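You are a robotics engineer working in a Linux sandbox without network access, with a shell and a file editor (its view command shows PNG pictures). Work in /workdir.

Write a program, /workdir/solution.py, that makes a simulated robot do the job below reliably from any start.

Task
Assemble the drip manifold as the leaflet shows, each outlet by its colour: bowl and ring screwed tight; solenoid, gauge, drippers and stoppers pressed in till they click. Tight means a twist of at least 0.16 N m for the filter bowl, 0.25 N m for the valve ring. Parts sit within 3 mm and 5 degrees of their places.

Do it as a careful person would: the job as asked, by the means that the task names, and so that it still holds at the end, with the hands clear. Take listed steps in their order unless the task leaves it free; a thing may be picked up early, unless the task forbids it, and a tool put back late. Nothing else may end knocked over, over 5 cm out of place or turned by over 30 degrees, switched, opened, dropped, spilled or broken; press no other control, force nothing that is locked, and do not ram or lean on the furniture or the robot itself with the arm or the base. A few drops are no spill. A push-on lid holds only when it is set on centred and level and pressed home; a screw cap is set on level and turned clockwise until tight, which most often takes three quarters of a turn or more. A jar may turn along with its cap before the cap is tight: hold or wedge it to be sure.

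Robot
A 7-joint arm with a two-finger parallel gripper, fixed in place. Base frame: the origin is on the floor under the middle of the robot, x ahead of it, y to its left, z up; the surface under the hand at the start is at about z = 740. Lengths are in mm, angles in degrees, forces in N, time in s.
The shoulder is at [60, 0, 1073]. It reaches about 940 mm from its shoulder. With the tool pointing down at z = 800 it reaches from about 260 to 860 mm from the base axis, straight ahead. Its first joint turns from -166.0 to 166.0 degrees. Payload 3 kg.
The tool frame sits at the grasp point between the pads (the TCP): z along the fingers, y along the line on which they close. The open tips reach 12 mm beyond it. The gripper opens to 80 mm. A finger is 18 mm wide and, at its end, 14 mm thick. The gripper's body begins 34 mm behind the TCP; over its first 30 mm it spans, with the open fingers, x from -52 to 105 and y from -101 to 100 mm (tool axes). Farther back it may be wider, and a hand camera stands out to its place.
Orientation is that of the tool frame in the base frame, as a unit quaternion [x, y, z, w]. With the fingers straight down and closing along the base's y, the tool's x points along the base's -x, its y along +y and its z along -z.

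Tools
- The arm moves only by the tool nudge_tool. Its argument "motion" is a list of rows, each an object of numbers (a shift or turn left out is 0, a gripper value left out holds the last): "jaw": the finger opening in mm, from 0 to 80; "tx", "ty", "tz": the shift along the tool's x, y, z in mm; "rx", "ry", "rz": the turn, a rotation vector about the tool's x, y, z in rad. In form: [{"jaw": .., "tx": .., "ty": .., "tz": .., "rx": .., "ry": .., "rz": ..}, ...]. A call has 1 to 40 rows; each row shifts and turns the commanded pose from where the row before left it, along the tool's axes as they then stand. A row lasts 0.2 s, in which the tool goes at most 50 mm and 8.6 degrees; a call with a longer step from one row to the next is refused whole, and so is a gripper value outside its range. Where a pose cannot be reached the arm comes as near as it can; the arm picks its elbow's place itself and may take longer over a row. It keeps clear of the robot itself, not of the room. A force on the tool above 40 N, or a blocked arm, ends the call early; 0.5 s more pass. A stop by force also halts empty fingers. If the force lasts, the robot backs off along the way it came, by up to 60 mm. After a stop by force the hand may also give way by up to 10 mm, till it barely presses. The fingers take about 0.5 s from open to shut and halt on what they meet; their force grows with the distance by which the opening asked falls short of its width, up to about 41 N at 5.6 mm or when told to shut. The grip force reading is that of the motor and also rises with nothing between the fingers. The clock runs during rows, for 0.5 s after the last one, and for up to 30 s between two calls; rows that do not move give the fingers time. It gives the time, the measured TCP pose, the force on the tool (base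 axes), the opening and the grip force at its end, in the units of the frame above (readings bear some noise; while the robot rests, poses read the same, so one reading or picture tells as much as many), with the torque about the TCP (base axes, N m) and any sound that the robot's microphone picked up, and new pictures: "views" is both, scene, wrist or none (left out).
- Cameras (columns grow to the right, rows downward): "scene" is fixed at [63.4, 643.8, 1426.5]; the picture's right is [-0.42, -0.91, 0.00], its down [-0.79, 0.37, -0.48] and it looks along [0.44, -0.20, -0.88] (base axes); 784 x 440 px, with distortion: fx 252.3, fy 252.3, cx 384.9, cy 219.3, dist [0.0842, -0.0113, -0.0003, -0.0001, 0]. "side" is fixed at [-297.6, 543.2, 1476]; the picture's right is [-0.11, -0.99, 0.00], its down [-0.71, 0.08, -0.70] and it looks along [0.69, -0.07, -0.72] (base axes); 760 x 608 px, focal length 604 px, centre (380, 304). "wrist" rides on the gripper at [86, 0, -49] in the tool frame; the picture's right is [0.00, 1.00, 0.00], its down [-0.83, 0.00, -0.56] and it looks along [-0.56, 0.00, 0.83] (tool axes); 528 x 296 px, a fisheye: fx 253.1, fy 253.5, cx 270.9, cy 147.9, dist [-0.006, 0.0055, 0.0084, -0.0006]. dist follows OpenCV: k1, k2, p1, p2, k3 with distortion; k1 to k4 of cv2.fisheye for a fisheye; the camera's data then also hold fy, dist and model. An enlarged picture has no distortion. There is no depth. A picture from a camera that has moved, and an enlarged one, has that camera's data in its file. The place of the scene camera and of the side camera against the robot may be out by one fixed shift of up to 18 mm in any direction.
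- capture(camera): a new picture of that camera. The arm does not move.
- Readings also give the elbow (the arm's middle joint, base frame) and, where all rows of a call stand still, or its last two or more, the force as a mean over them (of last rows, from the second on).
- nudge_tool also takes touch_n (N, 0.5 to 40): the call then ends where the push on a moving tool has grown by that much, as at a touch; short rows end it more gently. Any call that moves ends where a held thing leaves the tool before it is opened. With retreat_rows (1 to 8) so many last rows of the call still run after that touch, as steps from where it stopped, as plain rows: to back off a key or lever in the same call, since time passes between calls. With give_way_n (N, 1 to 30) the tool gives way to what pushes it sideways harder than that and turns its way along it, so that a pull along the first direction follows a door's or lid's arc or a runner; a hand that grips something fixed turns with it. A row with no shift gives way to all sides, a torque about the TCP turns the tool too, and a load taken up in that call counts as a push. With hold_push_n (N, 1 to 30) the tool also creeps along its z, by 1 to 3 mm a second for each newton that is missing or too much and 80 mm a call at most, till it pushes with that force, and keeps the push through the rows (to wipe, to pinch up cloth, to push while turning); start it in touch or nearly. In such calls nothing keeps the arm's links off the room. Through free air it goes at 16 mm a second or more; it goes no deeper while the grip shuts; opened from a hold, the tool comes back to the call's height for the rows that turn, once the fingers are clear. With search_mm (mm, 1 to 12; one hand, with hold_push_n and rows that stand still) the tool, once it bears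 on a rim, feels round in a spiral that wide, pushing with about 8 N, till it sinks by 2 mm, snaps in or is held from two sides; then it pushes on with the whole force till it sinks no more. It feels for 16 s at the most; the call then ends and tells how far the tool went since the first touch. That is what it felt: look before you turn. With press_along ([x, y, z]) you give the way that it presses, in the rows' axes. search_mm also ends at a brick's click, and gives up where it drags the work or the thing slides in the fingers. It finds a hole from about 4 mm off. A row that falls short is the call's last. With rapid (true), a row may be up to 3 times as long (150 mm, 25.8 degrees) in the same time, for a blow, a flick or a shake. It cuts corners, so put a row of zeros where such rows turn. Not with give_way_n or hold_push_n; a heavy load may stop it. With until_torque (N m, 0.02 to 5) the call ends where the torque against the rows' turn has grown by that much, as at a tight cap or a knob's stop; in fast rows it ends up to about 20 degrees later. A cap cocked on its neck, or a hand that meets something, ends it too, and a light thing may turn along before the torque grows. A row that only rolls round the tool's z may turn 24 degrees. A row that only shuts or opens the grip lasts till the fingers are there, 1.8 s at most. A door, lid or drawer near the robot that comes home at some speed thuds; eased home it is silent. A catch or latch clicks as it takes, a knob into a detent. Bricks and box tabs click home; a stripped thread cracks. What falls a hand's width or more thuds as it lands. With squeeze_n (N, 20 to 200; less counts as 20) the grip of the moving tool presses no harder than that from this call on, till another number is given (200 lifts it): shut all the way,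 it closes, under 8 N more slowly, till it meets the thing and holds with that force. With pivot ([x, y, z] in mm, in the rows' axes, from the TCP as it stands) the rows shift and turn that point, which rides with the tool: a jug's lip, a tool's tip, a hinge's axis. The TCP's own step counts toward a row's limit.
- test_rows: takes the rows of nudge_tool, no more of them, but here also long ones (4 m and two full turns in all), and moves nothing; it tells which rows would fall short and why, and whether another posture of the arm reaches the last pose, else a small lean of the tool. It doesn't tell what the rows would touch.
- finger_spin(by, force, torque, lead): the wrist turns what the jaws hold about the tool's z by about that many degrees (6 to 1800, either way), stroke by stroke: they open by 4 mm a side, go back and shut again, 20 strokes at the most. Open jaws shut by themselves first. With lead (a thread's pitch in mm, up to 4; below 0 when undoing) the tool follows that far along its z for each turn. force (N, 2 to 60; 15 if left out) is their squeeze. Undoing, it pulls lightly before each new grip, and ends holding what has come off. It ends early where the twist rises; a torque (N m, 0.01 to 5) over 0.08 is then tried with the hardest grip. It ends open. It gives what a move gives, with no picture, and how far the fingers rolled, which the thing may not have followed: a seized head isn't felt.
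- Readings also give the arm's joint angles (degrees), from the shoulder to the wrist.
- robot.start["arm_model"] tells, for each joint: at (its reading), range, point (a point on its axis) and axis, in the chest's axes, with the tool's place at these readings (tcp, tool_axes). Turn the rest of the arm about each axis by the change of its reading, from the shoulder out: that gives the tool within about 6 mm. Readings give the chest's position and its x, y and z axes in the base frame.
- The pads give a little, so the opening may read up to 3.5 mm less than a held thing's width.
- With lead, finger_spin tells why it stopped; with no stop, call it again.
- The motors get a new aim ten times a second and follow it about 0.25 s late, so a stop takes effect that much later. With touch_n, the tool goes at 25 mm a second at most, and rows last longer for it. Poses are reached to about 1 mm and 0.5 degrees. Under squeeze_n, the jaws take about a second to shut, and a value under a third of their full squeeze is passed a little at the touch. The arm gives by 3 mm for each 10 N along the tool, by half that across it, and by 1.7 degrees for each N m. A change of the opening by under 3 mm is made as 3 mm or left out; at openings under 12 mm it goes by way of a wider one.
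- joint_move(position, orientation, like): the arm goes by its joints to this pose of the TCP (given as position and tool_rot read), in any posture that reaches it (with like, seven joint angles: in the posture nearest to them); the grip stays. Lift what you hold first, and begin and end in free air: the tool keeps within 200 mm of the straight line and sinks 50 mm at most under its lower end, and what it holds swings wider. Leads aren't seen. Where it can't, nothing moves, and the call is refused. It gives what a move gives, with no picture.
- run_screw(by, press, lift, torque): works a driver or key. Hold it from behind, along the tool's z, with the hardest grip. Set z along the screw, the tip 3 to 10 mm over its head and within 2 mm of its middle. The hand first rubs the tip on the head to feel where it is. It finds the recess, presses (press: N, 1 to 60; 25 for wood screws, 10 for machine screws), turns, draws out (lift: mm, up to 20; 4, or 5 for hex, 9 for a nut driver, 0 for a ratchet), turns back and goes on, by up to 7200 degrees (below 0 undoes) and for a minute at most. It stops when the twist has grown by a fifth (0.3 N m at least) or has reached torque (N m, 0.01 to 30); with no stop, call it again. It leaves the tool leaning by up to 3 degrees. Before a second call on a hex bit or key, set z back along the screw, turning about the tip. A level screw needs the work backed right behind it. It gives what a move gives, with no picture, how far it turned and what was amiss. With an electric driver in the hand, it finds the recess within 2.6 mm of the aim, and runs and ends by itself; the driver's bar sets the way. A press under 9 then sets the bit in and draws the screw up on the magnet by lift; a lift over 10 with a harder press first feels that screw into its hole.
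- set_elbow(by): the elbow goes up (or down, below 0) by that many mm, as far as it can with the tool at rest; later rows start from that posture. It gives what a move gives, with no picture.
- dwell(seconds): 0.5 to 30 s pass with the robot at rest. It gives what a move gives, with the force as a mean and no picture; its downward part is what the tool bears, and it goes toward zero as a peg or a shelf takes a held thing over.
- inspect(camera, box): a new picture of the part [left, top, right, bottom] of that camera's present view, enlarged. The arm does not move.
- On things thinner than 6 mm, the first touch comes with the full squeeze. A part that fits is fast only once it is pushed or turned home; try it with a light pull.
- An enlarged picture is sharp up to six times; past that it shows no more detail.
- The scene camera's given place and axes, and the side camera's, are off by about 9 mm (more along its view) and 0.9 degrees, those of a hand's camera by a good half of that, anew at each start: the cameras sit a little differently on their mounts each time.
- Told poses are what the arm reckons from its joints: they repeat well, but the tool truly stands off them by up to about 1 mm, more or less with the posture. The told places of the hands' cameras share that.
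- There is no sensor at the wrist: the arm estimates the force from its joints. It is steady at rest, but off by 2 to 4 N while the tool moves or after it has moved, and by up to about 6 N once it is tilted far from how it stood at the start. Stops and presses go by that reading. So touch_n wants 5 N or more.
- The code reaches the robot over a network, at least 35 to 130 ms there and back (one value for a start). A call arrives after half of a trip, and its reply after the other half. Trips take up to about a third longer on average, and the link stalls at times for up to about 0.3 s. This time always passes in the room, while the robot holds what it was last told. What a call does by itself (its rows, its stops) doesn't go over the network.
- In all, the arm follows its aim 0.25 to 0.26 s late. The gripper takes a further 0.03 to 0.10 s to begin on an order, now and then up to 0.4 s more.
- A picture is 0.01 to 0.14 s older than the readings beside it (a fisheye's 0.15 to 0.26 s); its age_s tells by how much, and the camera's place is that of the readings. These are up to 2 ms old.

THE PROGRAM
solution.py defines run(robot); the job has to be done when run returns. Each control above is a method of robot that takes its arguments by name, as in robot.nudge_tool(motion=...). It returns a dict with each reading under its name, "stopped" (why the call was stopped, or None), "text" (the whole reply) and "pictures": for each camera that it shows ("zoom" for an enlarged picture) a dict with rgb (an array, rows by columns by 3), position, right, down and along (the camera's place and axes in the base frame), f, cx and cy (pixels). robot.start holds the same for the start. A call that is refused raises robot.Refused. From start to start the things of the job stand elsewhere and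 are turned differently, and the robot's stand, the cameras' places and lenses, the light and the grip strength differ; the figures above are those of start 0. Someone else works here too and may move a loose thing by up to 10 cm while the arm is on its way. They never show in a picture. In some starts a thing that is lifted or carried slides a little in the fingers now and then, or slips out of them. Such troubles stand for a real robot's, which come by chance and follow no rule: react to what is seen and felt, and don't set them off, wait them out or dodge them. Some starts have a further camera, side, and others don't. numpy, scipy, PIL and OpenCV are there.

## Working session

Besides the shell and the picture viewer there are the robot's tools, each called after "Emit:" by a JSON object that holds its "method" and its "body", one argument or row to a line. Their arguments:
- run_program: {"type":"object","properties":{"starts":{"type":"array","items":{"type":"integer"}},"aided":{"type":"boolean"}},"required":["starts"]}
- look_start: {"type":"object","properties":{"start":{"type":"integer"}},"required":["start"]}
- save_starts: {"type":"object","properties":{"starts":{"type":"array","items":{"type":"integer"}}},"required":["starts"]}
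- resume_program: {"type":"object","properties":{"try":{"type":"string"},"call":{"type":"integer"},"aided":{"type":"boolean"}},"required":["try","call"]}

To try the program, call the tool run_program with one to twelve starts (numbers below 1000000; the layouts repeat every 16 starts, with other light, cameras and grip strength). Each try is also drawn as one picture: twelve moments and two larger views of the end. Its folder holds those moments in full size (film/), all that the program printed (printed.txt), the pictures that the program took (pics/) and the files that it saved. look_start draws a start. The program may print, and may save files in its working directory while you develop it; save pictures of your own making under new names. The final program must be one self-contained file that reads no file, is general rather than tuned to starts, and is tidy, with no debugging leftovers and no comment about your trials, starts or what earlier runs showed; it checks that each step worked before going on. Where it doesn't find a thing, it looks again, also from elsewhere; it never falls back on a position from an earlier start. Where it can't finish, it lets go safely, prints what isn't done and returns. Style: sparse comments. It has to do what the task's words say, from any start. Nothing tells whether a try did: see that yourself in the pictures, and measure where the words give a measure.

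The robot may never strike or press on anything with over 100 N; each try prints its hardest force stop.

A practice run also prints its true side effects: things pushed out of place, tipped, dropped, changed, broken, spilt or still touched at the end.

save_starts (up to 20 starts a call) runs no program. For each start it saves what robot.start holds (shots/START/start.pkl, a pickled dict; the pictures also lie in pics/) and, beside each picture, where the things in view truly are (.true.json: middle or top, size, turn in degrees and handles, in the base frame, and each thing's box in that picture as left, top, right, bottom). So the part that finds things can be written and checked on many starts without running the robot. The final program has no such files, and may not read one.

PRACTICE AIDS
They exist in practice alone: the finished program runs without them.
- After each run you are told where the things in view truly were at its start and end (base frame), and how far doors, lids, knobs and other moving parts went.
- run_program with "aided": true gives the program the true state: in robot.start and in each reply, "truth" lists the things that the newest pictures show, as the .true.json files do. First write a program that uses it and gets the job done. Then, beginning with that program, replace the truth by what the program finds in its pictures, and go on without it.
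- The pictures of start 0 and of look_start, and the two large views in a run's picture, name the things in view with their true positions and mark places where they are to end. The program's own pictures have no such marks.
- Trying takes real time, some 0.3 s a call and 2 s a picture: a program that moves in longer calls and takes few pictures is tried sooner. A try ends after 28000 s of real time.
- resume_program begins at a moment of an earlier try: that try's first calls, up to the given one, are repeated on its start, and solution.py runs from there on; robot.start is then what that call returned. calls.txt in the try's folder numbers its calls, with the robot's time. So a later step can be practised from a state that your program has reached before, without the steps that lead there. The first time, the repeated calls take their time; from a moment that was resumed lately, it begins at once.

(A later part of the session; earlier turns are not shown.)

View /workdir/m0.png

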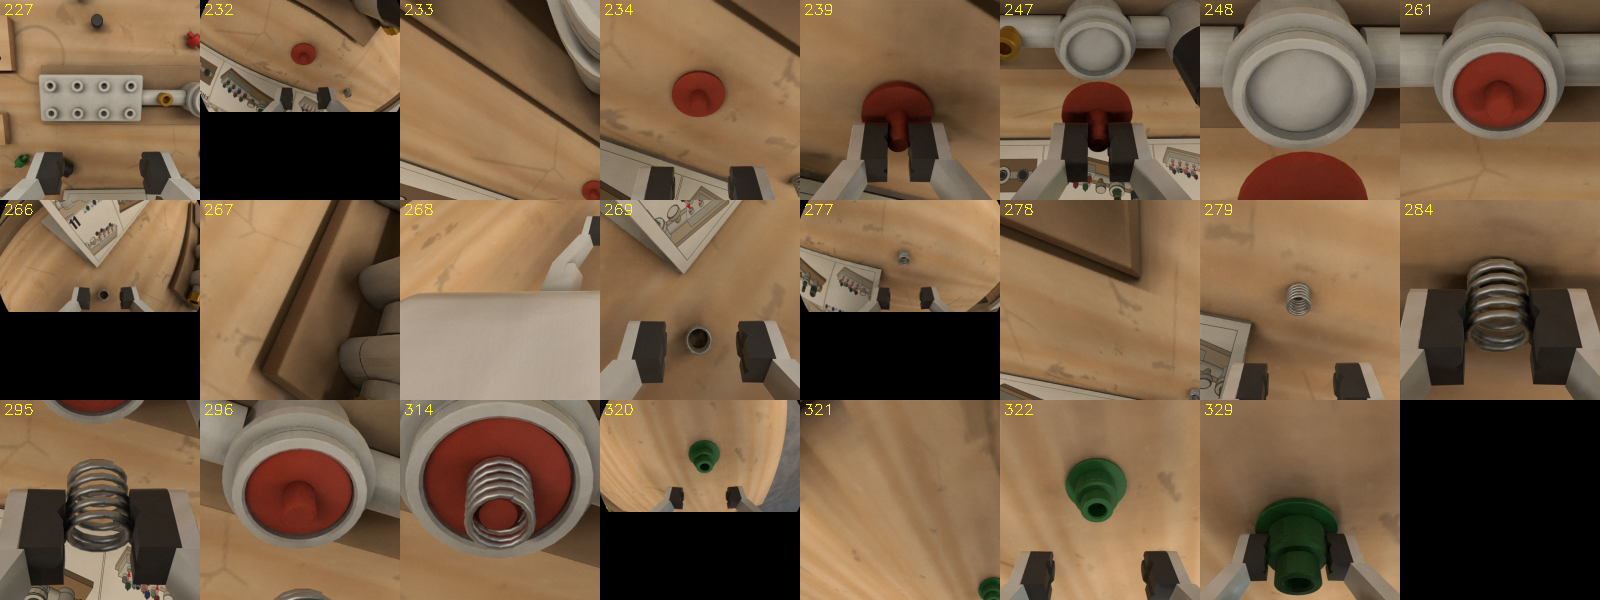

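```bash
cd /workdir; sed -n 1,560p solution.py
```

```text
"""Assembles the drip manifold by its leaflet. Lengths are in mm, in the robot's base frame."""
import itertools
from contextlib import suppress
from dataclasses import dataclass, replace
from functools import cached_property

import cv2
import numpy as np
from scipy.ndimage import map_coordinates, maximum_filter1d
from scipy.optimize import least_squares
from scipy.spatial import ConvexHull, cKDTree
from scipy.spatial.transform import Rotation

TABLE = 740.0
UP = np.array([0.0, 0.0, 1.0])
HOVER, CARRY, INLAND, FLOOR_GAP = 60.0, 26.0, 110.0, 1.8
LEAD, THREAD = 2.4, 1080
GIVE = np.array([0.23, 0.23, 0.38])


class Trouble(Exception):
    """A step went wrong in a way that another try may mend."""


class Refusal(Trouble):
    """The robot won't make a move."""


class Hopeless(Exception):
    """The job can't be finished."""


# ---------------------------------------------------------------- geometry

def unit(v):
    v = np.asarray(v, float)
    return v / (np.linalg.norm(v, axis=-1, keepdims=True) + 1e-12)


def length(v):
    return float(np.linalg.norm(v))


def turn(vector):
    return Rotation.from_rotvec(vector).as_matrix()


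def turn_vector(matrix):
    return Rotation.from_matrix(matrix).as_rotvec()


def angle_between(a, b):
    return float(np.degrees(np.arccos(np.clip(unit(a) @ unit(b), -1, 1))))


def heading(degrees):
    return np.array([np.cos(np.radians(degrees)), np.sin(np.radians(degrees)), 0.0])


def bearing(v):
    return float(np.degrees(np.arctan2(v[1], v[0])))


def wrap(degrees):
    return (degrees + 180) % 360 - 180


def attitude(yaw, pitch=0.0, roll=0.0):
    """Fingers down with the camera towards `yaw`; a positive pitch raises the camera."""
    x = heading(yaw)
    level = np.column_stack([x, np.cross(-UP, x), -UP])
    return level @ turn([np.radians(roll), 0, 0]) @ turn([0, np.radians(pitch), 0])


def across(axis):
    first = unit(np.cross(axis, UP if abs(axis[2]) < 0.9 else [1.0, 0, 0]))
    return first, np.cross(axis, first)


def circle(count):
    a = np.linspace(0, 2 * np.pi, count, endpoint=False)
    return np.column_stack([np.cos(a), np.sin(a), np.zeros(count)])


def grid(xs, ys, z, spacing):
    steps = [np.linspace(a, b, int((b - a) / spacing) + 2) for a, b in (xs, ys)]
    return np.dstack([*np.meshgrid(*steps), np.full((len(steps[1]), len(steps[0])), z)]).reshape(-1, 3)


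@dataclass
class Frame:
    """Place and heading of something that stands on the bench."""
    x: float
    y: float
    yaw: float
    z: float = TABLE

    @property
    def axes(self):
        return np.column_stack([heading(self.yaw), heading(self.yaw + 90), UP])

    def world(self, points):
        return np.asarray(points, float) @ self.axes.T + [self.x, self.y, self.z]

    def local(self, points):
        return (np.asarray(points, float) - [self.x, self.y, self.z]) @ self.axes

    def nudged(self, change, pivot=np.zeros(3)):
        """Shifted along its own axes and turned about its own point `pivot`: `change` is x, y, yaw and maybe z."""
        dx, dy, yaw, dz = (*change, 0)[:4]
        x, y, z = self.world(pivot + [dx, dy, dz]) - Frame(0, 0, self.yaw + yaw, 0).world(pivot)
        return Frame(x, y, self.yaw + yaw, z)


class View:
    """A picture with its camera; `mount` corrects the camera's told place and axes."""

    def __init__(self, picture, mount=None, gain=1.0):
        self.picture = picture
        self.image = np.asarray(picture["rgb"], np.float32) * np.float32(gain)
        self.height, self.width = self.image.shape[:2]
        self.focal = np.array([picture["f"], picture.get("fy", picture["f"])], float)
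        self.centre = np.array([picture["cx"], picture["cy"]], float)
        self.model = picture.get("model")
        self.dist = np.array(picture.get("dist", np.zeros(5)), float)
        self.hidden = np.zeros((self.height, self.width), np.uint8)
        self.remount(np.zeros(6) if mount is None else mount)

    def remount(self, mount):
        axes = np.column_stack([self.picture[k] for k in ("right", "down", "along")])
        self.eye = np.asarray(self.picture["position"], float) + axes @ mount[:3]
        self.axes = axes @ turn(np.radians(mount[3:]))
        return self

    def project(self, points):
        c = (np.asarray(points, float) - self.eye) @ self.axes
        k = self.dist
        if self.model == "fisheye":
            r = np.hypot(c[..., 0], c[..., 1]) + 1e-9
            t = np.arctan2(r, c[..., 2])
            scale = t * np.polyval([k[3], k[2], k[1], k[0], 1], t * t) / r
        else:
            scale = 1 / np.maximum(c[..., 2], 1e-3)
        return c[..., :2] * scale[..., None] * self.focal + self.centre

    def rays(self, pixels):
        n = (np.atleast_2d(pixels) - self.centre) / self.focal
        if self.model == "fisheye":
            n = cv2.fisheye.undistortPoints(n[:, None], np.eye(3), self.dist)[:, 0]
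        return unit(np.column_stack([n, np.ones(len(n))]) @ self.axes.T)

    def on_level(self, pixels, z):
        d = self.rays(pixels)
        return self.eye + d * ((z - self.eye[2]) / np.minimum(d[:, 2], -1e-3))[:, None]

    def shows(self, pixels, border=0):
        inside = np.all((pixels >= border) & (pixels <= [self.width - border, self.height - border]), axis=-1)
        column, line = np.moveaxis(np.clip(pixels, 0, [self.width - 1, self.height - 1]).astype(int), -1, 0)
        return inside & (self.hidden[line, column] == 0)

    def scale(self, point):
        """Pixels to a millimetre at that point."""
        stretch = 1 if self.model == "fisheye" else max(0.2, unit(point - self.eye) @ self.axes[:, 2]) ** -1.5
        return stretch * self.focal[0] / length(point - self.eye)

    def sight(self, point):
        """How well the view shows a thing there: less from afar, and less at a slant."""
        return 250 / length(point - self.eye) * unit(self.eye - point)[2] ** 2

    @cached_property
    def colours(self):
        """How much each pixel of the white-balanced view looks like each colour of the parts."""
        image = blur(self.image, 0.6) + 3
        light = image.mean(2)
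        red, blue = np.log(image[..., 0] / image[..., 1]), np.log(image[..., 2] / image[..., 1])
        wood = ((np.abs(red - 0.19) < 0.09) & (np.abs(blue + 0.25) < 0.11) & (light > 45)).astype(np.float32)
        shade = np.ones_like(light)
        for _ in range(2):
            wood *= shade > 0.68
            small = cv2.resize(np.dstack([wood * light, wood]), None, fx=0.125, fy=0.125, interpolation=cv2.INTER_AREA)
            sums = blur(small, 5) + 0.05 * small.mean((0, 1)) + [1e-2, 1e-4]
            shade = light / cv2.resize(sums[..., 0] / sums[..., 1], light.shape[::-1])
        maps = {"red": ramp(red, 0.38, 0.62) * ramp(blue, -0.7, -0.45),
                "green": ramp(red, 0.05, -0.25) * ramp(blue, -0.05, -0.2),
                "blue": ramp(blue, 0.0, 0.3) * ramp(blue - red, 0.1, 0.4),
                "yellow": (ramp(blue, -0.48, -0.75) * ramp(red, 0.75, 0.55) * ramp(red, -0.1, 0.05)
                           * ramp(shade, 0.12, 0.2))}
        dull = 1 - np.maximum.reduce(list(maps.values()))
        cool = ramp(red - blue, 0.34, 0.2)
        maps["black"] = dull * ramp(shade - 0.22 * cool, 0.52, 0.4)
        maps["grey"] = dull * cool * ramp(shade, 0.35, 0.52)
        maps["white"] = dull * cool * ramp(shade, 0.6, 0.9)
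        matter = np.maximum.reduce(list(maps.values()))
        steel = np.maximum(maps["grey"], maps["black"] * cool)
        return maps | {"matter": matter, "steel": steel, "hole": 1 - maps["white"], "wood": wood, "shade": shade}

    def hide(self, pieces, pose):
        """Marks the pixels that these convex pieces of the hand cover."""
        for piece in pieces:
            padded = piece + 1.2 * np.sign(piece - piece.mean(0))
            fill(self.hidden, self.project(pose.position + padded @ pose.rot.T), 1)

    def cover(self, part, margin):
        """Marks the pixels that a part covers."""
        pixels = self.project(part.rings(part.kind.profile + [margin, 0], 20))
        for i in range(len(pixels) - 1):
            fill(self.hidden, pixels[i:i + 2], 1)

    def warp(self, image, places):
        """What `image` shows at a grid of places."""
        pixels = self.project(places).astype(np.float32)
        return cv2.remap(image.astype(np.float32), pixels - 0.5, None, cv2.INTER_LINEAR)

    def sample(self, image, pixels):
        at = [pixels[..., 1] - 0.5, pixels[..., 0] - 0.5]
        if image.ndim == 2:
            return map_coordinates(image, at, order=1, mode="nearest")
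        return np.stack([map_coordinates(image[..., c], at, order=1, mode="nearest") for c in range(3)], -1)


def ramp(value, low, high):
    return np.clip((value - low) / (high - low), 0, 1)


def fill(canvas, pixels, value):
    hull = cv2.convexHull(np.round((np.clip(pixels.reshape(-1, 2), -4e3, 4e3) - 0.5) * 8).astype(np.int32))
    cv2.fillConvexPoly(canvas, hull, value, cv2.LINE_8, 3)


def blur(image, sigma):
    return cv2.GaussianBlur(image, (0, 0), sigma)


def peak(profiles, offsets):
    """Place and height of each row's maximum, and whether it lies inside the row."""
    rows = np.arange(len(profiles))
    k = profiles.argmax(1)
    inner = (k > 0) & (k < len(offsets) - 1)
    k = np.clip(k, 1, len(offsets) - 2)
    a, b, c = (profiles[rows, k + d] for d in (-1, 0, 1))
    fine = np.clip(0.5 * (a - c) / np.minimum(a - 2 * b + c, -1e-9), -1, 1)
    return offsets[k] + fine * (offsets[1] - offsets[0]), b, inner


# ---------------------------------------------------------------- the manifold

@dataclass(eq=False)
class Port:
    """A chamfered bore. The manifold's frame lies on the bench under the outlets, with x along the flow."""
    top: np.ndarray
    radius: float

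    def at(self, height):
        return np.array([*self.top[:2], height])


FILTER = Port(np.array([-260.0, 0, 70]), 12.8)
VALVE = Port(np.array([-182.0, 0, 68]), 20.4)
SOCKET = Port(np.array([-182.0, 0, 100]), 6.2)
GAUGE_PORT = Port(np.array([-116.0, 0, 62]), 5.2)
OUTLETS = [Port(np.array([x, y, 66.0]), 4.2) for y in (21, -21) for x in (-60, -20, 20, 60)]


# ---------------------------------------------------------------- the parts

@dataclass(eq=False)
class Kind:
    """A turned part. `bands` are (radius, height, colour up to the next band), from its foot up.

    `rests` are the tilts at which it can lie; `marks` are discs (radius, height, colour, side that shows them).
    """
    name: str
    bands: list
    rests: tuple
    marks: tuple = ()

    def __post_init__(self):
        self.profile = np.array([band[:2] for band in self.bands], float)
        self.colours = [band[2] if len(band) > 2 else None for band in self.bands]
        self.radius, self.height = self.profile.max(0)
        self.palette = set(self.colours) - {None}


def dripper(colour):
    outline = [(3, 0), (4, 1), (4, 11), (9, 11), (10, 12), (10, 24), (8, 26), (2, 26), (2, 31), (2.8, 31), (1.8, 36)]
    return Kind(colour + " dripper", [(r, h, colour) for r, h in outline], (90, 0))


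def plain(name, colour, outline, rests, marks=()):
    return Kind(name, [(r, h, colour) for r, h in outline], rests, marks)


SCREEN = Kind("filter screen", [(11, 0, "yellow"), (12, 1, "yellow"), (12, 8), (11.6, 8, "grey"), (11.6, 61.5),
                                (12, 61.5, "yellow"), (12, 69, "yellow"), (11, 70)], (0, 90))
BOWL = plain("filter bowl", "black", [(21.5, 0), (21.5, 40), (21, 40), (21, 43), (17, 47)], (0, 90, 180))
DIAPHRAGM = plain("diaphragm", "red", [(20, 0), (20, 3), (6, 3), (6, 17), (5, 18)], (0, 135, 180))
SPRING = plain("spring", "grey", [(7.8, 0), (8.7, 0.9), (8.7, 17.1), (7.8, 18)], (0, 90), ((6.6, 18, None, 1),))
BONNET = plain("bonnet", "green", [(24.3, 0), (24.3, 2.4), (23.7, 3), (16, 3), (16, 20), (14, 22), (11, 22),
                                   (11, 31.3), (10.3, 32)], (0, 115, 180))
RING = plain("valve ring", "white", [(29.8, 0), (29.8, 14.5), (29.3, 14.5), (29.3, 17.2), (28.5, 18)], (0, 90, 180),
             ((16.8, 17, "hole", 1), (16.8, 15, "hole", -1)))
SOLENOID = Kind("solenoid", [(5, 0, "yellow"), (6, 1, "yellow"), (6, 9), (13, 9, "yellow"), (13, 15),
                             (13.5, 15, "black"), (13.5, 45, "black"), (11.5, 47), (5, 47, "black"), (5, 50)],
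                (90, 0, 180))
GAUGE = Kind("gauge", [(4, 0, "yellow"), (5, 1, "yellow"), (5, 12), (7.6, 12, "yellow"), (7.6, 19), (18, 19, "steel"),
                       (20, 21, "steel"), (20, 34, "grey"), (19, 35)], (0, 47, 90, 180), ((18.5, 35.3, "white", 1),))
STOPPER = plain("black stopper", "black", [(3, 0), (4, 1), (4, 11), (9, 11), (10, 12), (10, 22), (8.5, 23.5)],
                (0, 90, 61, 180))
FITTINGS = {"red": dripper("red"), "green": dripper("green"), "blue": dripper("blue"), "black": STOPPER}
KINDS = [SCREEN, BOWL, DIAPHRAGM, SPRING, BONNET, RING, SOLENOID, GAUGE, *FITTINGS.values()]


@dataclass(eq=False)
class Part:
    kind: Kind
    foot: np.ndarray
    axis: np.ndarray
    score: float = 0.0
    sight: float = 0.0

    @classmethod
    def resting(cls, kind, middle, tilt, yaw, floor=TABLE):
        t = np.radians(tilt)
        axis = np.cos(t) * UP + np.sin(t) * heading(yaw)
        foot = np.array([middle[0], middle[1], 0.0]) - axis * kind.height / 2
        foot[2] = floor - (kind.profile @ [-np.sin(t), np.cos(t)]).min()
        return cls(kind, foot, axis)

    def at(self, height):
        return self.foot + height * self.axis

    @property
    def middle(self):
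        return self.at(self.kind.height / 2)

    @property
    def tilt(self):
        return angle_between(self.axis, UP)

    @property
    def lowest(self):
        return self.foot[2] + (self.kind.profile @ [-length(self.axis[:2]), self.axis[2]]).min()

    def moved(self, shift, rot=np.eye(3), pivot=np.zeros(3)):
        return Part(self.kind, pivot + shift + rot @ (self.foot - pivot), rot @ self.axis, self.score, self.sight)

    def turned(self, rot):
        return self.moved(np.zeros(3), rot)

    def facing(self, direction):
        """The same part; end for end if both ends are alike and its axis then lies nearer to `direction`."""
        if self.kind in (SCREEN, SPRING) and self.axis @ direction < 0:
            return Part(self.kind, self.at(self.kind.height), -self.axis, self.score, self.sight)
        return self

    def clearance(self, points):
        """How far points lie outside the part; not above zero inside it."""
        outline = np.vstack([[0, 0], self.kind.profile, [0, self.kind.height]])
        canvas = np.ones((1000, 1000), np.uint8)
        cv2.fillPoly(canvas, [np.round((outline + [0, 10]) * 10).astype(np.int32)], 0)
        height = (points - self.foot) @ self.axis
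        radius = np.linalg.norm(points - self.foot - height[..., None] * self.axis, axis=-1)
        distances = cv2.distanceTransform(canvas, cv2.DIST_L2, 5) / 10
        return map_coordinates(distances, [(height + 10) * 10, radius * 10], order=1, mode="nearest")

    def rings(self, profile, count):
        around = circle(count)[:, :2] @ np.array(across(self.axis))
        return self.foot + profile[:, None, 1:] * self.axis + profile[:, None, :1] * around

    @cached_property
    def skin(self):
        spacing = 4.0
        closed = np.vstack([[0, 0], self.kind.profile, [0, self.kind.height]])
        dense = np.vstack([np.linspace(a, b, int(length(b - a) / spacing) + 2)[1:] for a, b in zip(closed, closed[1:])])
        counts = np.maximum(1, np.ceil(2 * np.pi * dense[:, 0] / spacing).astype(int))
        return np.vstack([self.rings(level[None], count)[0] for level, count in zip(dense, counts)])


@dataclass(eq=False)
class Step:
    """A part, its port, the height of its foot when it is home, and how it gets there."""
    kind: Kind
    port: Port
    seat: float
    way: str
    twist: float = 0.0

    @property
    def home(self):
        return Part(self.kind, self.port.at(self.seat), UP)


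FIRST_STEPS = [Step(SCREEN, FILTER, 30, "drop"), Step(BOWL, FILTER, 62, "screw", 0.16),
               Step(DIAPHRAGM, VALVE, 61, "drop"), Step(SPRING, VALVE, 64.5, "drop"), Step(BONNET, VALVE, 68, "drop"),
               Step(RING, VALVE, 58, "screw", 0.25), Step(SOLENOID, SOCKET, 91, "press"),
               Step(GAUGE, GAUGE_PORT, 50, "press")]
# For each kind: the height of the pads' middle on it, its width there, and the squeeze.
HOLDS = {SCREEN: (59, 24, 30), BOWL: (30, 43, 200), DIAPHRAGM: (20, 12, 30), SPRING: (17.5, 17.4, 20),
         BONNET: (18, 32, 200), RING: (14, 59.6, 200), SOLENOID: (30, 27, 200), GAUGE: (26, 40, 200),
         **{kind: (18.5, 20, 200) for kind in FITTINGS.values()}, STOPPER: (17, 20, 200)}
FALLEN_HOLDS = {DIAPHRAGM: (1.5, 40, 20), SPRING: (9, 17.4, 20), RING: (9, 59.6, 200), SCREEN: (35, 23.2, 30)}


# ---------------------------------------------------------------- the robot's body

def prism(outline, y0, y1):
    return np.array([(x, y, z) for x, z in outline for y in (y0, y1)], float)


HAND_BODY = [
    prism([(-19, -34), (19, -34), (32, -92), (32, -104), (-32, -104), (-32, -92)], -103, 103),
    prism([(94, -48), (109, -69), (88, -83), (74, -61)], -13, 13),
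    prism([(80, -62), (86, -72), (30, -98), (27, -86)], -6, 6),
    prism([(-29, -44), (-52, -44), (-52, -88), (-29, -88)], -23, 23),
    np.vstack([circle(8) * 50 + [0, 0, -100], circle(8) * 54 + [0, 0, -295]]),
    prism([(-38, -105), (38, -105), (38, -145), (-38, -145)], -92, 92),
]


def fingers(opening):
    half = opening / 2
    pad = prism([(-9, -6), (9, -6), (9, 12), (-9, 12)], half, half + 14.3)
    bend = [(9.5, -5.5), (14.3, -5.5), (25.5, -22), (25.5, -34), (10, -34), (10, -22)]
    crank = np.array([(x, half + y, z) for y, z in bend for x in (-10.5, 10.5)])
    return [piece * [1, side, 1] for piece in (pad, crank) for side in (1, -1)]


class Solid:
    """Convex pieces in the tool frame."""

    def __init__(self, pieces):
        self.corners = np.vstack(pieces)
        faces = [np.unique(ConvexHull(p).equations.round(5), axis=0) for p in pieces]
        self.faces = np.vstack(faces).astype(np.float32)
        self.first = np.cumsum([0] + [len(f) for f in faces[:-1]])

    def outside(self, position, rot, points):
        return self.faces[:, :3] @ ((points - position) @ rot).astype(np.float32).T + self.faces[:, 3:]

    def gap(self, position, rot, points):
        return float(np.maximum.reduceat(self.outside(position, rot, points), self.first).min(initial=np.inf))

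    def ceiling(self, position, rot, points, margin):
        """The least height at and above which it stays `margin` clear of the points."""
        slope = (self.faces[:, :3] @ rot[2])[:, None]
        under = slope < -1e-3
        rise = (self.outside(position, rot, points) - margin) / np.where(under, slope, np.maximum(slope, 1e-3))
        meets = np.maximum.reduceat(np.where(under, -np.inf, rise), self.first)
        clears = np.minimum.reduceat(np.where(under, rise, np.inf), self.first)
        return position[2] + clears[clears > meets].max(initial=-np.inf)

    def lowest(self, position, rot):
        return position[2] + float((self.corners @ rot[2]).min())


class Kinematics:
    def __init__(self, start):
        model = start["arm_model"]
        chest, axes = np.array(start["chest position"]), np.array(start["chest axes"])
        self.zero = np.radians(model["at"])
        self.low, self.high = np.radians(model["range"]).T
        self.points = np.array(model["point"]) @ axes + chest
        self.axes = unit(np.array(model["axis"]) @ axes)
        self.tcp = np.array(start["position"], float)
        self.tool = Rotation.from_quat(start["tool_rot"]).as_matrix()
        self.shoulder = self.points[1]
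        self.skews = np.cross(np.eye(3), self.axes[:, None])

    def forward(self, q):
        rot, shift = np.tile(np.eye(3), (len(q), 1, 1)), np.zeros((len(q), 3))
        points, axes = [], []
        for i, skew in enumerate(self.skews):
            points.append(rot @ self.points[i] + shift)
            axes.append(rot @ self.axes[i])
            a = (q[:, i] - self.zero[i])[:, None, None]
            rot = rot @ (np.eye(3) + np.sin(a) * skew + (1 - np.cos(a)) * (skew @ skew))
            shift = points[-1] - rot @ self.points[i]
        return rot @ self.tcp + shift, rot @ self.tool, np.stack(points, 1), np.stack(axes, 1)

    def solve(self, positions, rots, seeds, rounds=40):
        """Joint angles for a batch of poses, and which of the poses they reach."""
        q = np.array(seeds, float)
        spare = np.radians(3)
        for step in range(rounds + 1):
            at, rot, points, axes = self.forward(q)
            error = np.hstack([(positions - at) / 300, turn_vector(rots @ rot.transpose(0, 2, 1))])
            if step == rounds:
                return q, np.linalg.norm(error, axis=1) < 0.003
            jac = np.concatenate([np.cross(axes, at[:, None] - points) / 300, axes], 2)
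            inverse = jac @ np.linalg.inv(jac.transpose(0, 2, 1) @ jac + 4e-4 * np.eye(6))
            ease = 0.25 * (np.exp((self.low - q) / 0.25) - np.exp((q - self.high) / 0.25))
            ease[:, 2] -= 0.1 * q[:, 2]
            ease *= step < rounds - 8
            error -= np.einsum("nji,nj->ni", jac, ease)
            move = np.einsum("nji,ni->nj", inverse, error) + ease
            move *= 0.4 / np.maximum(np.abs(move).max(1, keepdims=True), 0.4)
            q = np.clip(q + move, self.low + spare, self.high - spare)

    def strain(self, q):
        """How awkward postures are: near joint limits, stretched out, or with the elbow swung."""
        room = np.degrees(np.minimum(q - self.low, self.high - q))
        d = np.degrees(q)
        return (np.exp(-(room - 3) / 9).sum(1) * 4 + np.exp(-(d[:, 3] - 27) / 10) * 3
                + (d[:, 2] / 60) ** 2 + (d[:, 4] / 120) ** 2)

    def postures(self, positions, rots):
        """The easiest posture for each pose and its strain, which is infinite out of reach."""
        starts = [(0, 0, 60, 0), (0, 0, 60, -150), (0, 0, 60, 90), (0, 70, 40, -60), (0, -70, 40, 0),
                  (25, -70, 40, -170), (-25, 70, 40, -170)]
        out = positions - self.shoulder
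        seeds = np.array([[[np.degrees(np.arctan2(o[1], o[0])) - q3, 25, q3, 100, q5, q6, q7]
                           for o in out] for q3, q5, q6, q7 in starts]).reshape(-1, 7)
        count = len(starts)
        q, reached = self.solve(np.tile(positions, (count, 1)), np.tile(rots, (count, 1, 1)), np.radians(seeds))
        strain = np.where(reached & (q[:, 3] > np.radians(27)), self.strain(q), np.inf).reshape(count, -1)
        best, each = strain.argmin(0), np.arange(len(positions))
        return q.reshape(count, -1, 7)[best, each], strain[best, each]


# ---------------------------------------------------------------- seeing the manifold

def warmth(image):
    return np.log((image[..., 0] + 4) / (image[..., 2] + 4))


def square(count, cell):
    steps = np.arange(-count, count + 1) * cell
    return np.dstack([*np.meshgrid(steps, steps), np.zeros((len(steps),) * 2)])


def spot_manifold(view):
    """A rough frame of the manifold from its grey shape on the brown board, and a score."""
    warm = warmth(blur(view.image, 0.7))
    wood = np.percentile(warm[warm > np.median(warm)], 40)
    grey = np.clip((wood - 0.15 - warm) / 0.2, 0, 1) * (view.image.mean(2) > 60)
    cell = 5.0
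    places = view.on_level(view.centre, TABLE + 52)[0] + square(160, cell)
    plan = view.warp(grey * (1 - view.hidden), places)
    best = (-1, None)
    for yaw in range(0, 360, 3):
        u, v, _ = np.moveaxis(square(44, cell) @ Frame(0, 0, yaw).axes - [110, 0, 0], 2, 0)
        block = np.maximum(np.abs(u) - 80, np.abs(v) - 36)
        pipe = np.minimum.reduce([np.maximum(np.abs(u + 180) - 100, np.abs(v) - 12),
                                  np.hypot(u - VALVE.top[0], v) - 30, np.hypot(u - FILTER.top[0], v) - 22])
        edge = np.minimum(block, pipe)
        regions = [(block < 0, 0.5), (pipe < 0, 0.5), ((edge > 6) & (edge < 30), -1)]
        kernel = sum(weight * region / region.sum() for region, weight in regions)
        score = cv2.filter2D(plan, -1, kernel.astype(np.float32), borderType=cv2.BORDER_CONSTANT)
        at = np.unravel_index(score.argmax(), score.shape)
        if score[at] > best[0]:
            best = (float(score[at]), Frame(*(places[at] + 110 * heading(yaw))[:2], yaw))
    return best[1], best[0]


def rim_response(view, light, frame, port, count, cell):
    """How much there is of a rim with a dark inside, at each shift of the port by up to `count` cells."""
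    pad = int((port.radius + 3) / cell)
    places = frame.world(port.top - 0.5 * UP + square(count + pad, cell))
    seen = view.warp(1 - view.hidden, places) > 0.9
    seen = cv2.erode(seen.astype(np.uint8), np.ones((5, 5), np.uint8))
```

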